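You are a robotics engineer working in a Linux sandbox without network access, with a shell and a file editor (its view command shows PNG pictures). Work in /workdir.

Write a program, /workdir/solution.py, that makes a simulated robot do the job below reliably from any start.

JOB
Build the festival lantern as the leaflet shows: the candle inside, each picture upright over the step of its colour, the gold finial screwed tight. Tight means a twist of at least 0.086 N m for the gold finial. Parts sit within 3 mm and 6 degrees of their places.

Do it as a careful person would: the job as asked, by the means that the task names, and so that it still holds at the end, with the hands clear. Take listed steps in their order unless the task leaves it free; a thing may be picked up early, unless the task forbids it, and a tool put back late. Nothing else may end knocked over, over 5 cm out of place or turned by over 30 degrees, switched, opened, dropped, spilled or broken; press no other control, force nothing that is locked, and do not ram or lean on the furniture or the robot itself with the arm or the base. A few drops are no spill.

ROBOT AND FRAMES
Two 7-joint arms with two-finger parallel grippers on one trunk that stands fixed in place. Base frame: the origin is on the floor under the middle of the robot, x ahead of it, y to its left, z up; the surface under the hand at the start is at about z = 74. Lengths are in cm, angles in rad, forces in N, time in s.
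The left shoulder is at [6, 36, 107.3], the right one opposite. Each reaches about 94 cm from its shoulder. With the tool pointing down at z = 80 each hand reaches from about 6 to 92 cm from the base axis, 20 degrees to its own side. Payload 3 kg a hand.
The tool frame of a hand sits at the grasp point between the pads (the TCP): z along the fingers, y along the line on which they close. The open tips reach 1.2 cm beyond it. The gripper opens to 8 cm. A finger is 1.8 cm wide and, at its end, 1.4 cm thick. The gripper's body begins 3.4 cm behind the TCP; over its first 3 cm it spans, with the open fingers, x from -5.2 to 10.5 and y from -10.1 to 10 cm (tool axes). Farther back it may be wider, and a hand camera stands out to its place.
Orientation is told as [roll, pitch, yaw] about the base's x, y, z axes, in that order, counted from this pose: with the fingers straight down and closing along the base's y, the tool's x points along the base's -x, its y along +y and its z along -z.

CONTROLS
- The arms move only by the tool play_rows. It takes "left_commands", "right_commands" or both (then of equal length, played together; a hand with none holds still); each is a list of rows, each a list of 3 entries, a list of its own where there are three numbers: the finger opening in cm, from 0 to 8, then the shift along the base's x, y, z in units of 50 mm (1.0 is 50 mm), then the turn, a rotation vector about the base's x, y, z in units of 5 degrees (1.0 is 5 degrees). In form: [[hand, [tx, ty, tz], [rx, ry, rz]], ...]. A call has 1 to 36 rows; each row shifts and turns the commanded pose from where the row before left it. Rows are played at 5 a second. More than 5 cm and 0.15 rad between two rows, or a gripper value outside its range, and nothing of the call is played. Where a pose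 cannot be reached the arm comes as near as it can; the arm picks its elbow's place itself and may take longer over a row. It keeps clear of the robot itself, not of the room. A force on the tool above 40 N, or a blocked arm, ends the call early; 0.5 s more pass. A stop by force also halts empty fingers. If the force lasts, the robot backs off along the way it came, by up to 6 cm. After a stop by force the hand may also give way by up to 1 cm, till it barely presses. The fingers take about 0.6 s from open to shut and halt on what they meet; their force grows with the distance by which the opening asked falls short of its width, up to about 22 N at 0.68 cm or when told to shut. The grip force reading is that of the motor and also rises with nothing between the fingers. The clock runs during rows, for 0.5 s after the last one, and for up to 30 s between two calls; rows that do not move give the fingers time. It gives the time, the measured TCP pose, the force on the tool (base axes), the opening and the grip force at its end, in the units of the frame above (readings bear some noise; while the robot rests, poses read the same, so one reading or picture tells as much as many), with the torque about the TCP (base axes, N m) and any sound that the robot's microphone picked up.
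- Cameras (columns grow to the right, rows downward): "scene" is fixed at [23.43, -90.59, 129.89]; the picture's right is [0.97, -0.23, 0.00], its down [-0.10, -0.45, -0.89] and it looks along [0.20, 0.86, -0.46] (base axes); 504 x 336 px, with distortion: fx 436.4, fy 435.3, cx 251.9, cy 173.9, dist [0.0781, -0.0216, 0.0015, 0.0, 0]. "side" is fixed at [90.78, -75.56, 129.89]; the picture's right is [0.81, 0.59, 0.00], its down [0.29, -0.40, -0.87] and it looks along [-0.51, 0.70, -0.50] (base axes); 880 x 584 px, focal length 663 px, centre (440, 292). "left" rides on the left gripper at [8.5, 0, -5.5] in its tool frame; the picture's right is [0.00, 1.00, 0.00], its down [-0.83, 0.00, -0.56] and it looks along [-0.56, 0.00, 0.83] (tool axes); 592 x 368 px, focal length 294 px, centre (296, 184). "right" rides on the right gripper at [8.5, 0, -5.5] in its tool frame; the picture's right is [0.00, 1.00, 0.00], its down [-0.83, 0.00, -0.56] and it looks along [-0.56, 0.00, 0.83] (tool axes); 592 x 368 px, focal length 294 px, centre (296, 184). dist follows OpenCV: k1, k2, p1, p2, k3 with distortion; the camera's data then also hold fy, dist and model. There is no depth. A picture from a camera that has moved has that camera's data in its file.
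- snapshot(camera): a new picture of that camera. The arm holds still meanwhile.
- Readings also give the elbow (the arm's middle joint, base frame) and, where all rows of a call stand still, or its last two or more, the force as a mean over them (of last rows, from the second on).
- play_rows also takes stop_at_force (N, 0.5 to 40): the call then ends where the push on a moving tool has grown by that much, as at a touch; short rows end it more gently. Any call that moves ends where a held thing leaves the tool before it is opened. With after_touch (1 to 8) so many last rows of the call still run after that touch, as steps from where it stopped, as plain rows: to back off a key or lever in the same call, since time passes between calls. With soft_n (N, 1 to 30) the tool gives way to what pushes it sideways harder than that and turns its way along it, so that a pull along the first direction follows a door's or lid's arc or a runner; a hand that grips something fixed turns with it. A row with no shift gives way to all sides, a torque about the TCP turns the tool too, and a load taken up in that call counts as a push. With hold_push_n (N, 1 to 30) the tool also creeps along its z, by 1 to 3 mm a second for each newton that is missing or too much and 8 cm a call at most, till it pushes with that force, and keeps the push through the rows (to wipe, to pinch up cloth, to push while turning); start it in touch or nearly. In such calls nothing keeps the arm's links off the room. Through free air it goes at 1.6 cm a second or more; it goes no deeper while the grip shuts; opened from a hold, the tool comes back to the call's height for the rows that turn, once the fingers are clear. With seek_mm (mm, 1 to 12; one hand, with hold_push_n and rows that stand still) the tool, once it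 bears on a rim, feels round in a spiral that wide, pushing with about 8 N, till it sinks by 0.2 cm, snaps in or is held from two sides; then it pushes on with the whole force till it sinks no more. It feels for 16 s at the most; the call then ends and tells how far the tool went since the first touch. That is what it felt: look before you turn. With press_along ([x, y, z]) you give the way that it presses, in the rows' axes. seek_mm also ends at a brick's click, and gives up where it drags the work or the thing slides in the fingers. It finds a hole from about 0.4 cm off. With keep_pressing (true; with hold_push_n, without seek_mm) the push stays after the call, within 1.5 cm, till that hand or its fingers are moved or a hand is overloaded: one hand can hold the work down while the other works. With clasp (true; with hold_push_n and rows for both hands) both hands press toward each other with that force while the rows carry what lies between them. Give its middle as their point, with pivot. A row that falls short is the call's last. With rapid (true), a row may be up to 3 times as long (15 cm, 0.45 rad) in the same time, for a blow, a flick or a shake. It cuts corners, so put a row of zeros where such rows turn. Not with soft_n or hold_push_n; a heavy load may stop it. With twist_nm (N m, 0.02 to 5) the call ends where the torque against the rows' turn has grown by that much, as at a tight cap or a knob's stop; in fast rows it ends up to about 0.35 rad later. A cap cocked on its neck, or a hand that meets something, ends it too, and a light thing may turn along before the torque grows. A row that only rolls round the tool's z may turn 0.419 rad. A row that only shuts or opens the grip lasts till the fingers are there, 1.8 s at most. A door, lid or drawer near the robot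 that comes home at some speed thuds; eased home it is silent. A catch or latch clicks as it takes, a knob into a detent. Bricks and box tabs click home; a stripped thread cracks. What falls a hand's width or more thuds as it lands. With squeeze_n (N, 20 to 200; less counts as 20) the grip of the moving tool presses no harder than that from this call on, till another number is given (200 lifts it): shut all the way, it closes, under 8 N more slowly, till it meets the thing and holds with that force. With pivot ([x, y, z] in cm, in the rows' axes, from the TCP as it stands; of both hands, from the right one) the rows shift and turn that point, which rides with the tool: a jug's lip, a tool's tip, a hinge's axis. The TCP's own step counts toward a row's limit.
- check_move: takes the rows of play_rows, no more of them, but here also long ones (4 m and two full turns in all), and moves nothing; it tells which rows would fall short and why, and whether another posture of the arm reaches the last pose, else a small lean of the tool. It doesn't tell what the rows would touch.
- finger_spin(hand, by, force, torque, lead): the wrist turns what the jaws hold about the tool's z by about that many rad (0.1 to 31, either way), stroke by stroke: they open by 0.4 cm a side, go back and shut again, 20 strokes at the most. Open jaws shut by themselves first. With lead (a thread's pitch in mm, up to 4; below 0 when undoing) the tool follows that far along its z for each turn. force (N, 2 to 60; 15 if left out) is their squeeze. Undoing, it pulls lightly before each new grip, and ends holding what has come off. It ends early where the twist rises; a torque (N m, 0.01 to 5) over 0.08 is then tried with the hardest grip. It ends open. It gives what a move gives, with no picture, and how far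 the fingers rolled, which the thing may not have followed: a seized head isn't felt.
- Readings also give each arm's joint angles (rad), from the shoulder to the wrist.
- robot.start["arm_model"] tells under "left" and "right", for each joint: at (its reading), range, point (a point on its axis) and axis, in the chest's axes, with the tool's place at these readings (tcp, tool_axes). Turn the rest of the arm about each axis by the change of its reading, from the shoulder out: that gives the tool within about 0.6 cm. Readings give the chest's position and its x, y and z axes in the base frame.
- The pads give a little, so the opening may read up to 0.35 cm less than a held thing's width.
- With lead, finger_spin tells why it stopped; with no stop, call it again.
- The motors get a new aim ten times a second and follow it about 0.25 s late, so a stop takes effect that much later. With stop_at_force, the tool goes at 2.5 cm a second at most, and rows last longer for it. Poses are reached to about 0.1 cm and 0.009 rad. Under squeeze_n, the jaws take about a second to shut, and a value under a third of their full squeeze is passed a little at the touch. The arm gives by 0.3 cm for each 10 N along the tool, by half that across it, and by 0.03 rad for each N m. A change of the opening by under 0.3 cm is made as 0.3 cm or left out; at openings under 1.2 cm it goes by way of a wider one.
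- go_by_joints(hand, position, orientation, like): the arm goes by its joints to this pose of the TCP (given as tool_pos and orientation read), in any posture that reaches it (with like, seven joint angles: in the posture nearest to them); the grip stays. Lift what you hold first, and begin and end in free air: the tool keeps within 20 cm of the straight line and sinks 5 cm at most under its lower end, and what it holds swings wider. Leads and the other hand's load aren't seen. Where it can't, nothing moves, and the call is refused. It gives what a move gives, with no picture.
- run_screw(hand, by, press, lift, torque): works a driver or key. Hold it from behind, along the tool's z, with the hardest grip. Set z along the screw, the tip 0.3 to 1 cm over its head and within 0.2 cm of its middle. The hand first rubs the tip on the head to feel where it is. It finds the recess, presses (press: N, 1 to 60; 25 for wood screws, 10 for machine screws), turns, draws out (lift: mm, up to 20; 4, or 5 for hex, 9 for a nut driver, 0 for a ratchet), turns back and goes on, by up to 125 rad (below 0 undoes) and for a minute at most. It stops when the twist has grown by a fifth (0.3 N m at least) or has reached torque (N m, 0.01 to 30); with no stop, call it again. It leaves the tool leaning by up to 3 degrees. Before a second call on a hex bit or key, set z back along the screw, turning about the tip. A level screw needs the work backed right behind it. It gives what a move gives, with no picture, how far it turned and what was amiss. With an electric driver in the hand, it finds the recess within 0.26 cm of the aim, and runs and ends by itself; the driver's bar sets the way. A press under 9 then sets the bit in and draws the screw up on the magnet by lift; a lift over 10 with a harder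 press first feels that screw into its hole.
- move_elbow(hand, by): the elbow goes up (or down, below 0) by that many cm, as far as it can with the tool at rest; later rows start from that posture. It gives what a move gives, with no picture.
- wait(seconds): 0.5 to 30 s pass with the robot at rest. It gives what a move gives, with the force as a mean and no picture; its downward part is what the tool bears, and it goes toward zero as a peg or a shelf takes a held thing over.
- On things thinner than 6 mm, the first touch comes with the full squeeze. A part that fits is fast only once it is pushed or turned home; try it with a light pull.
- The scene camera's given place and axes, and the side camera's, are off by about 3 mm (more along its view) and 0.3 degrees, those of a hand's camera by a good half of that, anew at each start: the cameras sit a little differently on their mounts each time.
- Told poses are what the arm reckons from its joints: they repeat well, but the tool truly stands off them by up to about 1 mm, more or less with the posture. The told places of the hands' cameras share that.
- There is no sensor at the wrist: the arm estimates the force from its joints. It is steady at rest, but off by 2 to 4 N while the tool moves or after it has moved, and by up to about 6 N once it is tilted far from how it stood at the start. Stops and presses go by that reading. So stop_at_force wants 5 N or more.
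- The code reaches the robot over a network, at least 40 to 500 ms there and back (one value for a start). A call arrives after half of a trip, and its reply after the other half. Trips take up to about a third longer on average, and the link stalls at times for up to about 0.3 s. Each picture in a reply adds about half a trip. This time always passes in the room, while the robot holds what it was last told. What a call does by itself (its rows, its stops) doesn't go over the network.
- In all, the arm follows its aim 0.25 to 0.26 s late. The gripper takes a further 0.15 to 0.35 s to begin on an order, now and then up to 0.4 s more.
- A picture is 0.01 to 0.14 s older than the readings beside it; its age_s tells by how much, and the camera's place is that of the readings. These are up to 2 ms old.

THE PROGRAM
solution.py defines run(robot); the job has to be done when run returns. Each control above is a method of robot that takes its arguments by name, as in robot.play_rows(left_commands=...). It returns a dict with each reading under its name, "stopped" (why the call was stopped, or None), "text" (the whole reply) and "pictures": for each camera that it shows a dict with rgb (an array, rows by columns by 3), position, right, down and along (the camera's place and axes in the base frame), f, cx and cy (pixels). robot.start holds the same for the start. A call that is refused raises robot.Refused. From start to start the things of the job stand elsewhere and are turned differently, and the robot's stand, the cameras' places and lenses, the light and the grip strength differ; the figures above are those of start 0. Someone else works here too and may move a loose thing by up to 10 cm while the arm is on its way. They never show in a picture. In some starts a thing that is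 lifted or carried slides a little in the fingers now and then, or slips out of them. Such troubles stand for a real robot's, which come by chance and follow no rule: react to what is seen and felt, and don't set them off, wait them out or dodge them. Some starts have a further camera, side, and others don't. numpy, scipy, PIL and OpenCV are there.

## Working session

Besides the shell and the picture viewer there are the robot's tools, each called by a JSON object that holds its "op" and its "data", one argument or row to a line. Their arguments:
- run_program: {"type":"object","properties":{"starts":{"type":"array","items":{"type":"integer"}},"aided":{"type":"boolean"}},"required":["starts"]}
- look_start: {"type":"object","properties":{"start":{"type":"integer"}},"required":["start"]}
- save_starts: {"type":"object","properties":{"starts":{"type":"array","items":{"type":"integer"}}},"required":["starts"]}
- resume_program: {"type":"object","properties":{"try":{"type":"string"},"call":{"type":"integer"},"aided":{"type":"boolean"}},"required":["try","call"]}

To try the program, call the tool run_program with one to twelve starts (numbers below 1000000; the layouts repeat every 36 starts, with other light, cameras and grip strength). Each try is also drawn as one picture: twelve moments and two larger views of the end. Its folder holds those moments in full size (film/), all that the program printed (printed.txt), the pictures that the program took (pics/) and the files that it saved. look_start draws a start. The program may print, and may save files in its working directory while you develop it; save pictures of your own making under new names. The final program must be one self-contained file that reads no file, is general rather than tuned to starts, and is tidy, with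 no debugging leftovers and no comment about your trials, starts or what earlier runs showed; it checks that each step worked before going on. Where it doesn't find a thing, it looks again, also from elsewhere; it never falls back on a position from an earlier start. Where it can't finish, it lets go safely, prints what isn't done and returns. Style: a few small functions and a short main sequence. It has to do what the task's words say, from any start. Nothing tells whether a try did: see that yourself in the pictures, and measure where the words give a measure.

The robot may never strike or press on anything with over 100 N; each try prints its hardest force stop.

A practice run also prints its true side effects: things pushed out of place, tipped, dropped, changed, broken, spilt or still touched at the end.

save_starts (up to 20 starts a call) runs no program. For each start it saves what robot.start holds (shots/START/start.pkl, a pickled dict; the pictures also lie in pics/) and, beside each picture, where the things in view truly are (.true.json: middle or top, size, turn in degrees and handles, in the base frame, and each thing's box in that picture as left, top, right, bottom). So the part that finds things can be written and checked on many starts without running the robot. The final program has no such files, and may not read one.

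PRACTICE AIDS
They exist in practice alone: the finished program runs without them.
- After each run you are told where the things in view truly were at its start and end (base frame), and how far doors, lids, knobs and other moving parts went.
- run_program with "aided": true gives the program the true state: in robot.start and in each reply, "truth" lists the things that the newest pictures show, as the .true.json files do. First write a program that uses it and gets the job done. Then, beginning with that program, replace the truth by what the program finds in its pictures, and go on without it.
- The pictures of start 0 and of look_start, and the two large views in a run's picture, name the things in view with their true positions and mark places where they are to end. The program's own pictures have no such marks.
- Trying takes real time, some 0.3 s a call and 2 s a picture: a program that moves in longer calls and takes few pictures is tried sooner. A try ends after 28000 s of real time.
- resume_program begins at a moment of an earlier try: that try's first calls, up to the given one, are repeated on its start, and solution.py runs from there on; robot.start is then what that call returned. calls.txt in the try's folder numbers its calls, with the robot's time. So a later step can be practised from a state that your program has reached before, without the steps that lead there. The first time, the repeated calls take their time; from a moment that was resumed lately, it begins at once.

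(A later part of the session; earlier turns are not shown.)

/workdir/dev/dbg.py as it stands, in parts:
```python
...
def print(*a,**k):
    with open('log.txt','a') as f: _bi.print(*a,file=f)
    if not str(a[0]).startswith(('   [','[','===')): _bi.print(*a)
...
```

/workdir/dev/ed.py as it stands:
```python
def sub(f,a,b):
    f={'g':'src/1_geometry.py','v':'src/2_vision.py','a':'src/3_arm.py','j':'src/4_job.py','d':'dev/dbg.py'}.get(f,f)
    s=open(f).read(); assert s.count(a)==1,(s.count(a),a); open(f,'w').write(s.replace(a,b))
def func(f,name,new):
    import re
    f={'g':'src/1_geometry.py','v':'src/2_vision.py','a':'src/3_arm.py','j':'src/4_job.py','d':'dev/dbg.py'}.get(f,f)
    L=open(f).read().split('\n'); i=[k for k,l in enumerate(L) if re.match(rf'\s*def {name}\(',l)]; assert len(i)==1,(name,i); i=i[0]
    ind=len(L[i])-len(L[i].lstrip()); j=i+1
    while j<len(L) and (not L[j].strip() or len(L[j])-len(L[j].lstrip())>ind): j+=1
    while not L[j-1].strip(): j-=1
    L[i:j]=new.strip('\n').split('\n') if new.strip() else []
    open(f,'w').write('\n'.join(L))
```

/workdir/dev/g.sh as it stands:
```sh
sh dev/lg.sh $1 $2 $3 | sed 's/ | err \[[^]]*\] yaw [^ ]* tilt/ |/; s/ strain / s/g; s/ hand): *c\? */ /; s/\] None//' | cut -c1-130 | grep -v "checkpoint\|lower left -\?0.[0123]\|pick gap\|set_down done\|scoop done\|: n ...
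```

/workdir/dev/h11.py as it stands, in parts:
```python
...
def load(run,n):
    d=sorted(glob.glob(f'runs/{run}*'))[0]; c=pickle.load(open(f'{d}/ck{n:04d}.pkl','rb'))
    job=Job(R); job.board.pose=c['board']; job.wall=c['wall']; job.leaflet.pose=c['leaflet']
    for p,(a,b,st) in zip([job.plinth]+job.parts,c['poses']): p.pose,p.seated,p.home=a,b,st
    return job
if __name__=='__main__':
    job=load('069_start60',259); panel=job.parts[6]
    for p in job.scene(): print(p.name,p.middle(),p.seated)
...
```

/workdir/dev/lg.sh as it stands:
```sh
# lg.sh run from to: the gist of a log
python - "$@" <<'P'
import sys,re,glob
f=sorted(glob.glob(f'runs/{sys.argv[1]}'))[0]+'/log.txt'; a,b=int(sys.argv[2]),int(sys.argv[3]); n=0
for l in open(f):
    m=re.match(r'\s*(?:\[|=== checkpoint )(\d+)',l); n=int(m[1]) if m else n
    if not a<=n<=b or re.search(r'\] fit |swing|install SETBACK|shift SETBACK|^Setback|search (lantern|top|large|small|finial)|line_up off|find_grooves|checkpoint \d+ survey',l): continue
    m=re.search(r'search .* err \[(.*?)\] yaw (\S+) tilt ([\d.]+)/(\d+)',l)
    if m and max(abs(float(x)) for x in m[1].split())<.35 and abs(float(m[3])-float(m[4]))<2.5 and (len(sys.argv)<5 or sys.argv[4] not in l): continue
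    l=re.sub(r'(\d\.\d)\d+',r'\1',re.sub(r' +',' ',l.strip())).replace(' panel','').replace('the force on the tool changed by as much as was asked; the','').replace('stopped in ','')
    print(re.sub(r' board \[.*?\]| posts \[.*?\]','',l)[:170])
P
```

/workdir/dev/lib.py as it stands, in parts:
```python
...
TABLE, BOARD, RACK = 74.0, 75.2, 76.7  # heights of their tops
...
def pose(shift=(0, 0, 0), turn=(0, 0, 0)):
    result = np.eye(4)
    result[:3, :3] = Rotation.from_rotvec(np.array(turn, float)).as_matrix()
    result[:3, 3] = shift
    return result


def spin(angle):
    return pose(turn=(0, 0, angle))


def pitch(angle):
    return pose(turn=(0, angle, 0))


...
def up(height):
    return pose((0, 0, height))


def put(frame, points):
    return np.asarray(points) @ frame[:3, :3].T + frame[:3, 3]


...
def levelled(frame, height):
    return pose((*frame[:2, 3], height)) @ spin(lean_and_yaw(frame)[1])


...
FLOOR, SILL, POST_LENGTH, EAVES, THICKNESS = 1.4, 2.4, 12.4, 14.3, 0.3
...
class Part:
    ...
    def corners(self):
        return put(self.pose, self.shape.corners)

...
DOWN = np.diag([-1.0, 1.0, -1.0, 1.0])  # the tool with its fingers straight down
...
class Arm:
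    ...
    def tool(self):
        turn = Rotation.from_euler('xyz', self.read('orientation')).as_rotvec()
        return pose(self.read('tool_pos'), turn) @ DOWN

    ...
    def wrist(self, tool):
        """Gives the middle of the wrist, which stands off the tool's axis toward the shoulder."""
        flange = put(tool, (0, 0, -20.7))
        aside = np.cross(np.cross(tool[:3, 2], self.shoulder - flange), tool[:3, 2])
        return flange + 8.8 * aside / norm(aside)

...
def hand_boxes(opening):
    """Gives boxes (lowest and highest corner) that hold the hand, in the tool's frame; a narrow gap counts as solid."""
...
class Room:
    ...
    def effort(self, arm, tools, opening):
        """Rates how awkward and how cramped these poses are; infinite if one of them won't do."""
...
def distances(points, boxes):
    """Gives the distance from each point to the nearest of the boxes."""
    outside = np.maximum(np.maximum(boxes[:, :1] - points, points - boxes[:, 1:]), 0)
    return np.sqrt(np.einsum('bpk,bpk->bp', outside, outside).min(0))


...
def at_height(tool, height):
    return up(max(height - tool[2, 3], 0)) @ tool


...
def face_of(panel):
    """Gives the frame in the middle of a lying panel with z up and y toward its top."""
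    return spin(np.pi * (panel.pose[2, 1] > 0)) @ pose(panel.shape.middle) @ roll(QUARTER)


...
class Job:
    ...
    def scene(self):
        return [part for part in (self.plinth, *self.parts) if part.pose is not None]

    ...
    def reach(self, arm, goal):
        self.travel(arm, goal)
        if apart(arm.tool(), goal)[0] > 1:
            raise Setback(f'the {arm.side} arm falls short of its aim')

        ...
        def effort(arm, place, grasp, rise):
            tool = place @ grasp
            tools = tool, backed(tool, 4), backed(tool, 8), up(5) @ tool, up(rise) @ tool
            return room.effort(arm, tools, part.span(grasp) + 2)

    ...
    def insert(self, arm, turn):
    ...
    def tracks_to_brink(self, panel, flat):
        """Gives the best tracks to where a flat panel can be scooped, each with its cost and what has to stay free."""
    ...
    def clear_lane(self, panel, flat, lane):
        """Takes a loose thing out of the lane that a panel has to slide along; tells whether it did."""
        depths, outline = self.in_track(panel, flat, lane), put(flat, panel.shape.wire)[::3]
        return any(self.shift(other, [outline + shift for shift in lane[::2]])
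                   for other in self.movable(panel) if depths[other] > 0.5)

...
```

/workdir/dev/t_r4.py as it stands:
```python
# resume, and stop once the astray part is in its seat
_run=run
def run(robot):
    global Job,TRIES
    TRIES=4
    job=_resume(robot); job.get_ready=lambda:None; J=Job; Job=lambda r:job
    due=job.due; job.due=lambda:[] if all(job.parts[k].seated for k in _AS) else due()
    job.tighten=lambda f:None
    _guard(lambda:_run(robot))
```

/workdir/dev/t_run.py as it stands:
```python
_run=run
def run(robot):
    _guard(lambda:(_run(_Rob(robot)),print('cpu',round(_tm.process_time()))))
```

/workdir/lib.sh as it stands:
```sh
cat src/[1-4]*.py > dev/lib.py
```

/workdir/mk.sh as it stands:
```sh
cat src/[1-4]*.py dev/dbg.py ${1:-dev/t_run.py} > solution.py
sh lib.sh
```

```bash
cd /workdir && cat > dev/h12.py <<'E'
from h11 import *
job=load('069_start60',259); panel=job.parts[6]
face = levelled(panel.pose @ face_of(panel), BOARD + THICKNESS / 2)
room=job.room(panel); a=job.arms[1]
for x,y,k in product((2.8,3.4),(-3.6,0,3.6),range(12)):
    hold=face @ pose((x, y, 1.6)) @ spin(k * np.pi / 6) @ DOWN
    d={p.name+str(i):round(float(distances(put(inv(hold)@p.pose,p.shape.wire),hand_boxes(0)).min()),1) for i,p in enumerate(job.scene()) if p is not panel}
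    w=min(norm(room.points-a.wrist(hold),axis=1))-7.5
    print(x,y,k,hold[:2,3],{n:v for n,v in d.items() if v<0.6},round(w,1))
for lean in(0.2,0.35):
  n=0
  for x,y,k,s in product((-2.8,0,2.8),(-3.6,0,3.6),range(12),(-1,1)):
    hold=face @ pose((x, y, 1.6)) @ spin(k * np.pi / 6) @pitch(s*lean)@ DOWN
    e=min(room.effort(a,[up(0.3)@hold],0) for a in job.arms)
    if e<18: print(lean,x,y,k,s,round(e,1))
E
python dev/h12.py
```

```text
2.8 -3.6 0 [ 54.16 -16.69] {'post5': 0.3, 'yellow panel9': 0.0} 4.9
2.8 -3.6 1 [ 54.16 -16.69] {'post5': 0.0, 'blue panel8': 0.0} 4.9
2.8 -3.6 2 [ 54.16 -16.69] {'post5': 0.0, 'purple panel6': 0.0, 'yellow panel9': 0.0} 4.9
2.8 -3.6 3 [ 54.16 -16.69] {'post5': 0.0, 'yellow panel9': 0.2} 4.9
2.8 -3.6 4 [ 54.16 -16.69] {'post5': 0.0, 'blue panel8': 0.0} 4.9
2.8 -3.6 5 [ 54.16 -16.69] {'yellow panel9': 0.0} 4.9
2.8 -3.6 6 [ 54.16 -16.69] {'post5': 0.3, 'yellow panel9': 0.0} 4.9
2.8 -3.6 7 [ 54.16 -16.69] {'post5': 0.0, 'blue panel8': 0.0} 4.9
2.8 -3.6 8 [ 54.16 -16.69] {'post5': 0.0, 'purple panel6': 0.0} 4.9
2.8 -3.6 9 [ 54.16 -16.69] {'post5': 0.0} 4.9
2.8 -3.6 10 [ 54.16 -16.69] {'post5': 0.0} 4.9
2.8 -3.6 11 [ 54.16 -16.69] {'post5': 0.0, 'purple panel6': 0.0, 'yellow panel9': 0.0} 4.9
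2.8 0 0 [ 57.64 -15.75] {'post2': 0.1, 'post5': 0.0, 'purple panel6': 0.0, 'yellow panel9': 0.4} 5.0
2.8 0 1 [ 57.64 -15.75] {'post2': 0.0, 'post5': 0.0} 5.0
2.8 0 2 [ 57.64 -15.75] {'post5': 0.0, 'purple panel6': 0.5} 5.0
2.8 0 3 [ 57.64 -15.75] {'post5': 0.0, 'purple panel6': 0.0, 'yellow panel9': 0.2} 5.0
2.8 0 4 [ 57.64 -15.75] {'post5': 0.0} 5.0
2.8 0 5 [ 57.64 -15.75] {'post5': 0.0, 'yellow panel9': 0.2} 5.0
2.8 0 6 [ 57.64 -15.75] {'post2': 0.1, 'post5': 0.3, 'yellow panel9': 0.4} 5.0
2.8 0 7 [ 57.64 -15.75] {'post2': 0.0, 'post5': 0.0} 5.0
2.8 0 8 [ 57.64 -15.75] {'post5': 0.0, 'purple panel6': 0.5} 5.0
2.8 0 9 [ 57.64 -15.75] {'post5': 0.0, 'purple panel6': 0.0} 5.0
2.8 0 10 [ 57.64 -15.75] {'post2': 0.0, 'post5': 0.0} 5.0
2.8 0 11 [ 57.64 -15.75] {'post5': 0.0, 'yellow panel9': 0.2} 5.0
2.8 3.6 0 [ 61.11 -14.81] {'candle1': 0.3, 'post2': 0.0, 'post5': 0.0, 'purple panel6': 0.4} 5.8
2.8 3.6 1 [ 61.11 -14.81] {'post2': 0.0, 'post5': 0.0, 'purple panel6': 0.3} 5.8
2.8 3.6 2 [ 61.11 -14.81] {'candle1': 0.2, 'post2': 0.0, 'post5': 0.0} 5.8
2.8 3.6 3 [ 61.11 -14.81] {'candle1': 0.2, 'post2': 0.0, 'post5': 0.0, 'purple panel6': 0.0} 5.8
2.8 3.6 4 [ 61.11 -14.81] {'post2': 0.0, 'post5': 0.0, 'purple panel6': 0.0} 5.8
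2.8 3.6 5 [ 61.11 -14.81] {'post2': 0.0, 'post5': 0.0} 5.8
2.8 3.6 6 [ 61.11 -14.81] {'post2': 0.0, 'post5': 0.3} 5.8
2.8 3.6 7 [ 61.11 -14.81] {'post2': 0.0} 5.8
2.8 3.6 8 [ 61.11 -14.81] {'candle1': 0.2, 'post2': 0.0, 'post5': 0.0} 5.8
2.8 3.6 9 [ 61.11 -14.81] {'candle1': 0.2, 'post2': 0.0, 'post5': 0.0, 'purple panel6': 0.0} 5.8
2.8 3.6 10 [ 61.11 -14.81] {'post2': 0.0, 'post5': 0.0, 'purple panel6': 0.0} 5.8
2.8 3.6 11 [ 61.11 -14.81] {'candle1': 0.3, 'post2': 0.0, 'post5': 0.0} 5.8
3.4 -3.6 0 [ 54.32 -17.27] {'blue panel8': 0.0, 'yellow panel9': 0.0} 4.8
3.4 -3.6 1 [ 54.32 -17.27] {'post5': 0.0, 'blue panel8': 0.0} 4.8
3.4 -3.6 2 [ 54.32 -17.27] {'post5': 0.0, 'purple panel6': 0.4, 'yellow panel9': 0.0} 4.8
3.4 -3.6 3 [ 54.32 -17.27] {'post5': 0.0} 4.8
3.4 -3.6 4 [ 54.32 -17.27] {'post5': 0.0, 'blue panel8': 0.0} 4.8
3.4 -3.6 5 [ 54.32 -17.27] {'yellow panel9': 0.0} 4.8
3.4 -3.6 6 [ 54.32 -17.27] {'blue panel8': 0.0, 'yellow panel9': 0.0} 4.8
3.4 -3.6 7 [ 54.32 -17.27] {'post5': 0.0, 'blue panel8': 0.0} 4.8
3.4 -3.6 8 [ 54.32 -17.27] {'post5': 0.0, 'purple panel6': 0.4} 4.8
3.4 -3.6 9 [ 54.32 -17.27] {'post5': 0.0} 4.8
3.4 -3.6 10 [ 54.32 -17.27] {'post5': 0.0} 4.8
3.4 -3.6 11 [ 54.32 -17.27] {'post5': 0.0, 'purple panel6': 0.1, 'yellow panel9': 0.0} 4.8
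3.4 0 0 [ 57.8  -16.33] {'post5': 0.0, 'purple panel6': 0.0, 'yellow panel9': 0.4} 5.1
3.4 0 1 [ 57.8  -16.33] {'post2': 0.0, 'post5': 0.0} 5.1
3.4 0 2 [ 57.8  -16.33] {'post5': 0.0} 5.1
3.4 0 3 [ 57.8  -16.33] {'post5': 0.0, 'purple panel6': 0.0} 5.1
3.4 0 4 [ 57.8  -16.33] {'post5': 0.0} 5.1
3.4 0 5 [ 57.8  -16.33] {'post5': 0.2, 'yellow panel9': 0.3} 5.1
3.4 0 6 [ 57.8  -16.33] {'yellow panel9': 0.4} 5.1
3.4 0 7 [ 57.8  -16.33] {'post2': 0.0, 'post5': 0.0} 5.1
3.4 0 8 [ 57.8  -16.33] {'post5': 0.0} 5.1
3.4 0 9 [ 57.8  -16.33] {'post5': 0.0, 'purple panel6': 0.0} 5.1
3.4 0 10 [ 57.8  -16.33] {'post2': 0.0, 'post5': 0.0} 5.1
3.4 0 11 [ 57.8  -16.33] {'post5': 0.2, 'yellow panel9': 0.3} 5.1
3.4 3.6 0 [ 61.27 -15.39] {'candle1': 0.4, 'post2': 0.0, 'post5': 0.0, 'purple panel6': 0.4} 6.1
3.4 3.6 1 [ 61.27 -15.39] {'post2': 0.0, 'post5': 0.0} 6.1
3.4 3.6 2 [ 61.27 -15.39] {'candle1': 0.2, 'post2': 0.0, 'post5': 0.0} 6.1
3.4 3.6 3 [ 61.27 -15.39] {'candle1': 0.2, 'post2': 0.0, 'post5': 0.0, 'purple panel6': 0.0} 6.1
3.4 3.6 4 [ 61.27 -15.39] {'post2': 0.0, 'post5': 0.0, 'purple panel6': 0.0} 6.1
3.4 3.6 5 [ 61.27 -15.39] {'post2': 0.0, 'post5': 0.0} 6.1
3.4 3.6 6 [ 61.27 -15.39] {'post2': 0.0} 6.1
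3.4 3.6 7 [ 61.27 -15.39] {'post2': 0.0} 6.1
3.4 3.6 8 [ 61.27 -15.39] {'candle1': 0.2, 'post2': 0.0, 'post5': 0.0} 6.1
3.4 3.6 9 [ 61.27 -15.39] {'candle1': 0.2, 'post2': 0.0, 'post5': 0.0, 'purple panel6': 0.0} 6.1
3.4 3.6 10 [ 61.27 -15.39] {'post2': 0.0, 'post5': 0.0, 'purple panel6': 0.0} 6.1
3.4 3.6 11 [ 61.27 -15.39] {'candle1': 0.3, 'post2': 0.0, 'post5': 0.0} 6.1
0.2 2.8 -3.6 9 1 6.1
0.2 2.8 -3.6 10 1 6.2
0.2 2.8 0 4 -1 2.4
0.2 2.8 0 6 -1 3.5
0.2 2.8 3.6 5 -1 2.3
0.2 2.8 3.6 6 -1 2.4
0.2 2.8 3.6 11 1 14.2
0.35 0 0 10 1 4.8
0.35 2.8 0 4 -1 3.2
0.35 2.8 0 6 -1 3.3
0.35 2.8 0 10 1 7.0
0.35 2.8 3.6 0 1 11.9
0.35 2.8 3.6 5 -1 3.2
0.35 2.8 3.6 6 -1 3.3
```

```bash
cd /workdir && cat > /tmp/e.py <<'E'
import sys; sys.path.insert(0,'dev')
from ed import *
func('j','drag','''
    def strokes(self, panel, face, tracks, leans):
        """Gives the ways to slide a panel along the tracks, as far as the hand has room, each with its cost."""
        room, spots = self.room(panel), product((-2.8, 0, 2.8), (-3.6, 0, 3.6))
        for (cost, track, _), arm, spot, k, lean in product(tracks, self.arms, spots, range(12), leans):
            hold = face @ pose((*spot, 1.6)) @ spin(k * np.pi / 6) @ pitch(lean) @ DOWN
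            tools = takewhile(room.on_board, (pose(shift) @ hold for shift in track))
            efforts = list(takewhile(lambda effort: effort < 18, (room.effort(arm, [tool], 0) for tool in tools)))
            if len(efforts) >= min(4, len(track)):
                cost += max(efforts) + norm(spot) / 2 + 8 * np.sqrt(len(track) - len(efforts))
                yield cost + 5 * self.tried[panel, spot], arm, spot, hold, track[:len(efforts)]

    def drag(self, panel):
        """Slides a lying panel toward the board's edge; tells whether there is a way."""
        face = levelled(panel.pose @ face_of(panel), BOARD + THICKNESS / 2)
        flat = face @ inv(face_of(panel))
        tracks = self.tracks_to_brink(panel, flat) if abs(panel.pose[2, 1]) > 0.8 else []
        if tracks and self.clear_lane(panel, flat, tracks[0][2]):
            return True
        options = [*self.strokes(panel, face, tracks, [0])] or [*self.strokes(panel, face, tracks, [0.25, -0.25])]
        if not options:
            return False
        _, arm, spot, hold, track = min(options, key=lambda option: option[0])
        self.tried[panel, spot] += 1
        arm.opening = 0
        self.reach(arm, at_height(up(2) @ hold, panel.corners()[:, 2].max() + 2))
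        arm.drag(*(pose(shift) @ hold for shift in track))
        panel.pose = pose(track[-1]) @ flat
        return True
''')
E
python /tmp/e.py; sh lib.sh; cat dev/mc.py; cat dev/fake.py | head -60; cat res.sh
```

```text
# mc.py part_index n seed: how often can a part that lies somewhere near its way be taken?
from fake import *
import plans
i,N,seed=map(int,sys.argv[1:4]); rnd=np.random.default_rng(seed); bad=0; t0=time.time(); n=0; C=Counter()
while n<N:
    L=int(rnd.choice([k for k in range(36) if k!=34])); j=plans.job_of(L); part=j.parts[i]
    for p in j.parts[:i]: p.pose=j.plinth.pose@p.seat; p.seated=True
    a,b=part.middle(),put(j.plinth.pose@part.seat,(0,0,0)); room=j.room(part)
    for _ in range(200):
        xy=(a+(b-a)*rnd.random()**2*.7)[:2]+rnd.normal(0,5,2); fl=room.floor(np.r_[xy,0])
        part.pose=pose((*xy,0))@part.resting(spin(rnd.random()*6.28)@roll(part.tilts[-1])@spin(rnd.random()*6.28*(part.turns==ROUND)),fl)
        w=put(part.pose,part.shape.wire); q=put(inv(j.board.pose),part.middle())
        if q[0]>-21 and (w[:,2]-room.floor(w)).min()>-.05 and min(norm(w[::3,None]-room.points[None],axis=2).min(),9)>.35 and all((abs(put(inv(o.pose),w)[:,:2])>o.shape.high[:2]).any(1).all() for o in j.scene() if o is not part): break
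    else: continue
    n+=1; seq=[]
    for _ in range(3):
        tidy_pose(part); sp=j.free_spots(part); r=j.plan(part,ways_upright(part,sp)+ways_aside(part,sp))
        if not r: break
        up_=abs(r[2][2,2])>.55; seq.append('up' if up_ else 'aside')
        if up_: break
        part.pose=r[2]
    C[tuple(seq)]+=1
    if seq[-1:]!=['up']: bad+=1; print('none',seq,L,j.board.pose[0,3].round(),q[:2].round(0),part.pose[:3,2].round(1),'plinth',put(inv(j.plinth.pose),part.middle())[:2].round(0),flush=True)
print(part.name,bad,'of',N,round((time.time()-t0)/N,1),'s each',C)
from off import *
class Fake:
    Refused=KeyError
    def __init__(s,n=7): s.start=pickle.load(open(f'shots/{n}/start.pkl','rb'))
    def check_move(s,**k): return {'text':''}
def job_at(run,ck,n=7):
    j=Job(Fake(n)); c=pickle.load(open(glob.glob(f'runs/{run}*')[0]+f'/ck{ck:04d}.pkl','rb'))
    for p,(a,b,st) in zip([j.plinth]+j.parts,c['poses']): p.pose,p.seated,p.home=a,b,st
    for a,x in zip(j.arms,c['corr']): a.correction=x
    j.board.pose=c.get('board')
    j.park=lambda but=None:None
    return j
# res.sh run ckpt [tail]: builds a dev program that resumes from a checkpoint
sh lib.sh
cat src/[1-4]*.py dev/dbg.py > solution.py
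python - "$1" "$2" >> solution.py <<'PY'
import sys,glob,base64,pickle
f=sorted(glob.glob(f'runs/{sys.argv[1]}*'))[0]+f'/ck{int(sys.argv[2]):04d}.pkl'
print(f"_CK={base64.b64encode(open(f,'rb').read())!r}")
print(f"_AM={base64.b64encode(pickle.dumps(pickle.load(open('shots/0/start.pkl','rb'))['arm_model']))!r}")
PY
cat dev/hd.py ${3:-dev/t_res.py} >> solution.py
```

```bash
cd /workdir && cat dev/hd.py; (echo "_AS=[6]"; cat dev/t_r4.py) > dev/t_tmp.py; sh res.sh 069_start60 259 dev/t_tmp.py; sed -n 257,261p runs/069_start60/calls.txt
```

```text
def _resume(robot):
    import base64
    open('ck.pkl','wb').write(base64.b64decode(_CK))
    r=_Rob(robot); r.start=dict(robot.start); r.start.update({k:v for k,v in robot.wait(seconds=0.5).items() if k!='pictures'})
    if 'arm_model' not in r.start: r.start['arm_model']=_pk.loads(base64.b64decode(_AM))
    job=Job(r); _load(job,'ck.pkl'); _N[0]+=1; return job
257 567.4 s snapshot
258 569.8 s play_rows
259 570.1 s snapshot
260 594.3 s play_rows
261 594.6 s snapshot
```

{"op": "resume_program", "data": {
  "try": "069_start60",
  "call": 259
}}

```text
start 60: the program ran to its end; ended at 1036 s after 170 calls; force stops 0; side effects: none; picture: runs/070_start60/film.png
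truly, at the start (base frame, cm): lantern plinth middle [61.9, -3.4, 76.4], turned -10.0 degrees; battery candle middle [33.1, 24.5, 77.1], turned -80.0 degrees; lantern post middle [43.5, 31.3, 81.4], turned -90.0 degrees; lantern post middle [43.5, 25.3, 81.4], turned -90.0 degrees; lantern post middle [43.5, 19.3, 81.4], turned -90.0 degrees; lantern post middle [43.5, 13.3, 81.4], turned -90.0 degrees; yellow picture panel middle [42.5, -17.2, 80.4], turned 0.0 degrees; blue picture panel middle [42.5, -22.8, 80.4], turned 0.0 degrees; orange picture panel middle [42.5, -28.4, 80.4], turned 0.0 degrees; purple picture panel middle [42.5, -34.0, 80.4], turned 0.0 degrees; top frame middle [61.0, 16.6, 79.3], turned -90.0 degrees; large roof middle [64.9, -29.2, 76.7], turned -78.0 degrees; small roof middle [61.1, 34.0, 76.6], turned 141.0 degrees; gold finial middle [49.3, 9.9, 76.8], turned -61.0 degrees; lantern leaflet middle [82.9, 30.7, 87.3], turned -87.0 degrees; green craft board middle [52.5, -1.2, 75.3], turned -90.0 degrees
truly, at the end (base frame, cm): lantern plinth middle [61.9, -3.4, 76.4], turned -10.0 degrees; battery candle middle [61.9, -3.4, 79.3], turned 179.0 degrees; lantern post middle [57.9, 2.4, 82.8], turned 168.0 degrees; lantern post middle [67.7, 0.6, 82.8], turned -100.0 degrees; lantern post middle [56.1, -7.4, 82.8], turned -99.0 degrees; lantern post middle [66.0, -9.2, 82.8], turned -100.0 degrees; yellow picture panel middle [42.5, -16.7, 80.4], turned 0.0 degrees; blue picture panel middle [42.5, -22.8, 80.4], turned 0.0 degrees; orange picture panel middle [62.7, 1.5, 82.8], turned -10.0 degrees; purple picture panel middle [57.0, -2.6, 82.8], turned 79.0 degrees; top frame middle [61.0, 16.6, 79.3], turned -90.0 degrees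; large roof middle [38.6, 0.8, 76.7], turned 0.0 degrees; small roof middle [61.1, 34.0, 76.6], turned 141.0 degrees; gold finial middle [49.3, 9.9, 76.8], turned -61.0 degrees
Setback: the fingers missed the orange panel.
Not done: these parts are not in their places: blue panel, yellow panel, top frame, large roof, small roof, finial.
Not done: the finial is not tight.
```

```bash
cd /workdir && sh dev/g.sh 070_start60 250 500 | head -70
```

```text
[274] inspect orange at [ 56.9 -13.0 76.7] tilt 86 slope 14
[278] STOP row 17 (right [([-1.5, -0.4, 2.3], [57.6, -15.7, 77.4])
[280] STOP row 4 (right [([-0.7, -0.1, 1.3], [57.6, -19.9, 76.6])
[281] STOP row 7 (right [([0.0, -0.7, -0.2], [57.7, -20.2, 76.6])
[282] drag True to [ 4.3 -31.4 0.1 ]
[286] inspect orange at [ 55.5 -19.7 80.5 ] tilt 161 slope 77
[287] plan orange: right take [ 56.4 -20.7 84.4] lean 54 yaw 0 s5.9 give [ 39.9 -28.3 85. ] lean 2 yaw -0 s0.4
[295] inspect orange at [ 57.5 -14.5 76.4] tilt 88 slope 10
[298] STOP row 14 (right [([-0.3, -0.9, 3.2], [61.3, -17.0, 77.4])
[300] STOP row 4 (right [([-1.5, -0.6, 1.4], [60.2, -21.1, 76.7])
[302] STOP row 2 (right [([-0.3, -1.1, 3.1], [59.3, -25.1, 76.7])
[304] STOP row 3 (right [([0.4, -1.4, 0.4], [58.2, -29.0, 76.4])
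[306] STOP row 2 (right [([0.3, 2.0, 2.1], [57.3, -33.3, 76.4])
[307] STOP row 7 (right [([-2.3, -1.7, 2.4], [57.2, -33.5, 76.4])
[308] drag True to [ 0.5 -32.4 0.1 ]
[312] inspect orange at [ 55.0 -23.6 75.5 ] tilt 90 slope 0
[314] STOP row 14 (right [([-0.3, 0.2, 1.5], [55.0, -23.6, 76.7])
[316] STOP row 3 (right [([-1.0, -0.5, 1.2], [55.2, -27.8, 76.7])
[318] STOP row 3 (right [([-0.6, -0.5, 1.5], [55.2, -32.0, 76.7])
[320] drag True to [ 1.8 -35.1 0.1 ]
[324] inspect orange at [ 54.6 -35.6 75.4] tilt 90 slope 0
[324] scooping length 8.8 slope 0.0 across [ 0.0 -0.9] z 783.8
[328] STOP row 16 (right [([-0.8, 0.7, 1.7], [54.9, -38.4, 78.3])
[329] trace from z 783.8 to 785.0 f [-0.8 0.7 1.7]
[334] lift SETBACK the fingers missed the orange
[349] inspect orange at [ 54.5 -33.7 75.4] tilt 90 slope 0
[352] STOP row 13 (right [([-0.7, -0.4, 1.4], [54.3, -30.9, 76.7])
[354] drag True to [ 1.8 -35.1 0.1 ]
[358] inspect orange at [ 54.3 -36.1 75.3] tilt 89 slope 1
[358] scooping length 8.8 slope 0.0 across [ 0.0 -0.9] z 783.8
[361] cross right short 0.1 0.0 elbow 14.4 [ 20.8 -56.0 128.3] at [ 54.4 -39.1 80.9] lean 37 yaw 182 s9.9
[363] STOP row 16 (right [([-0.7, 0.0, 1.4], [54.5, -38.9, 78.2])
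[364] trace from z 783.7 to 784.9 f [-0.7 0. 1.4]
[369] lift gap 0.3
[378] STOP row 11 (right [([-0.1, -0.7, 5.2], [44.9, -33.8, 84.0])
[378] lower left 0.8 f [-0.1 -0.7 5.2]
[381] STOP row 10 (right [([-0.5, -0.6, 3.3], [44.8, -33.7, 84.0])
[381] lower left 0.8 f [-0.5 -0.6 3.3]
[390] inspect orange at [ 45.0 -34.0 80.4] tilt 0 slope 90
[391] plan orange: right take [ 45. -34.1 83.8] lean 0 yaw 0 s0.1 give [62.7 1.6 86.6] lean 0 yaw -11 s1.2
Not done: these parts are not in their places: blue, yellow, top frame, large roof, small roof, finial.
Not done: the finial is not tight.
```

View /workdir/runs/070_start60/film.png

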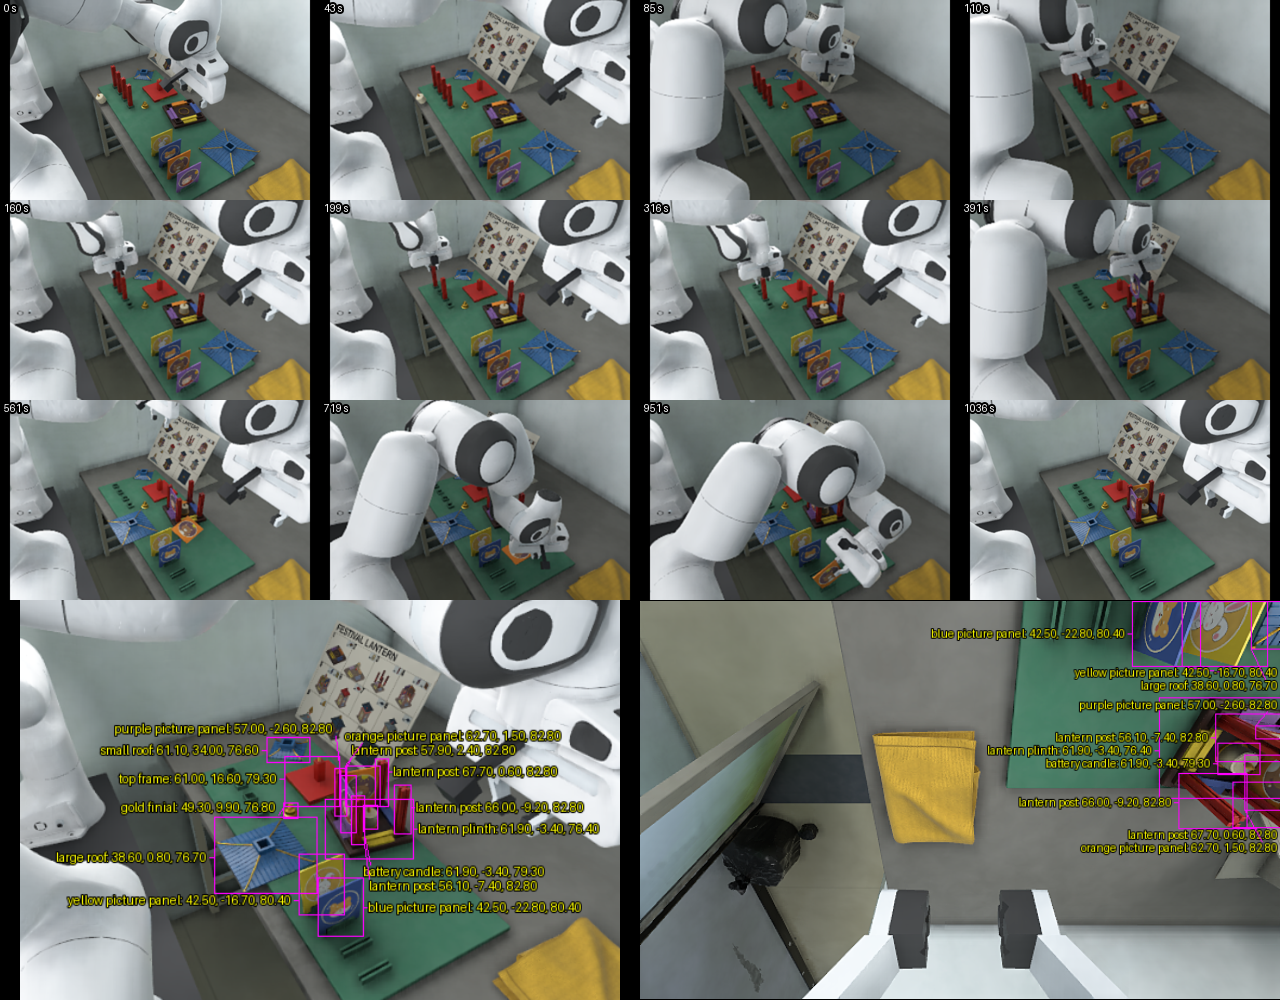

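```bash
cd /workdir && cat > /tmp/e.py <<'E'
import sys; sys.path.insert(0,'dev')
from ed import *
sub('j',"panel.pose = pose(track[-1]) @ flat","panel.pose = pose((*(arm.tool() - hold)[:2, 3], 0)) @ flat")
E
python /tmp/e.py; sh mk.sh; OMP_NUM_THREADS=1 S=a timeout 500 python dev/simu.py 3 | tail -3
```

```text
The lantern is built and the finial is tight.
cpu 79
off seat: []
```

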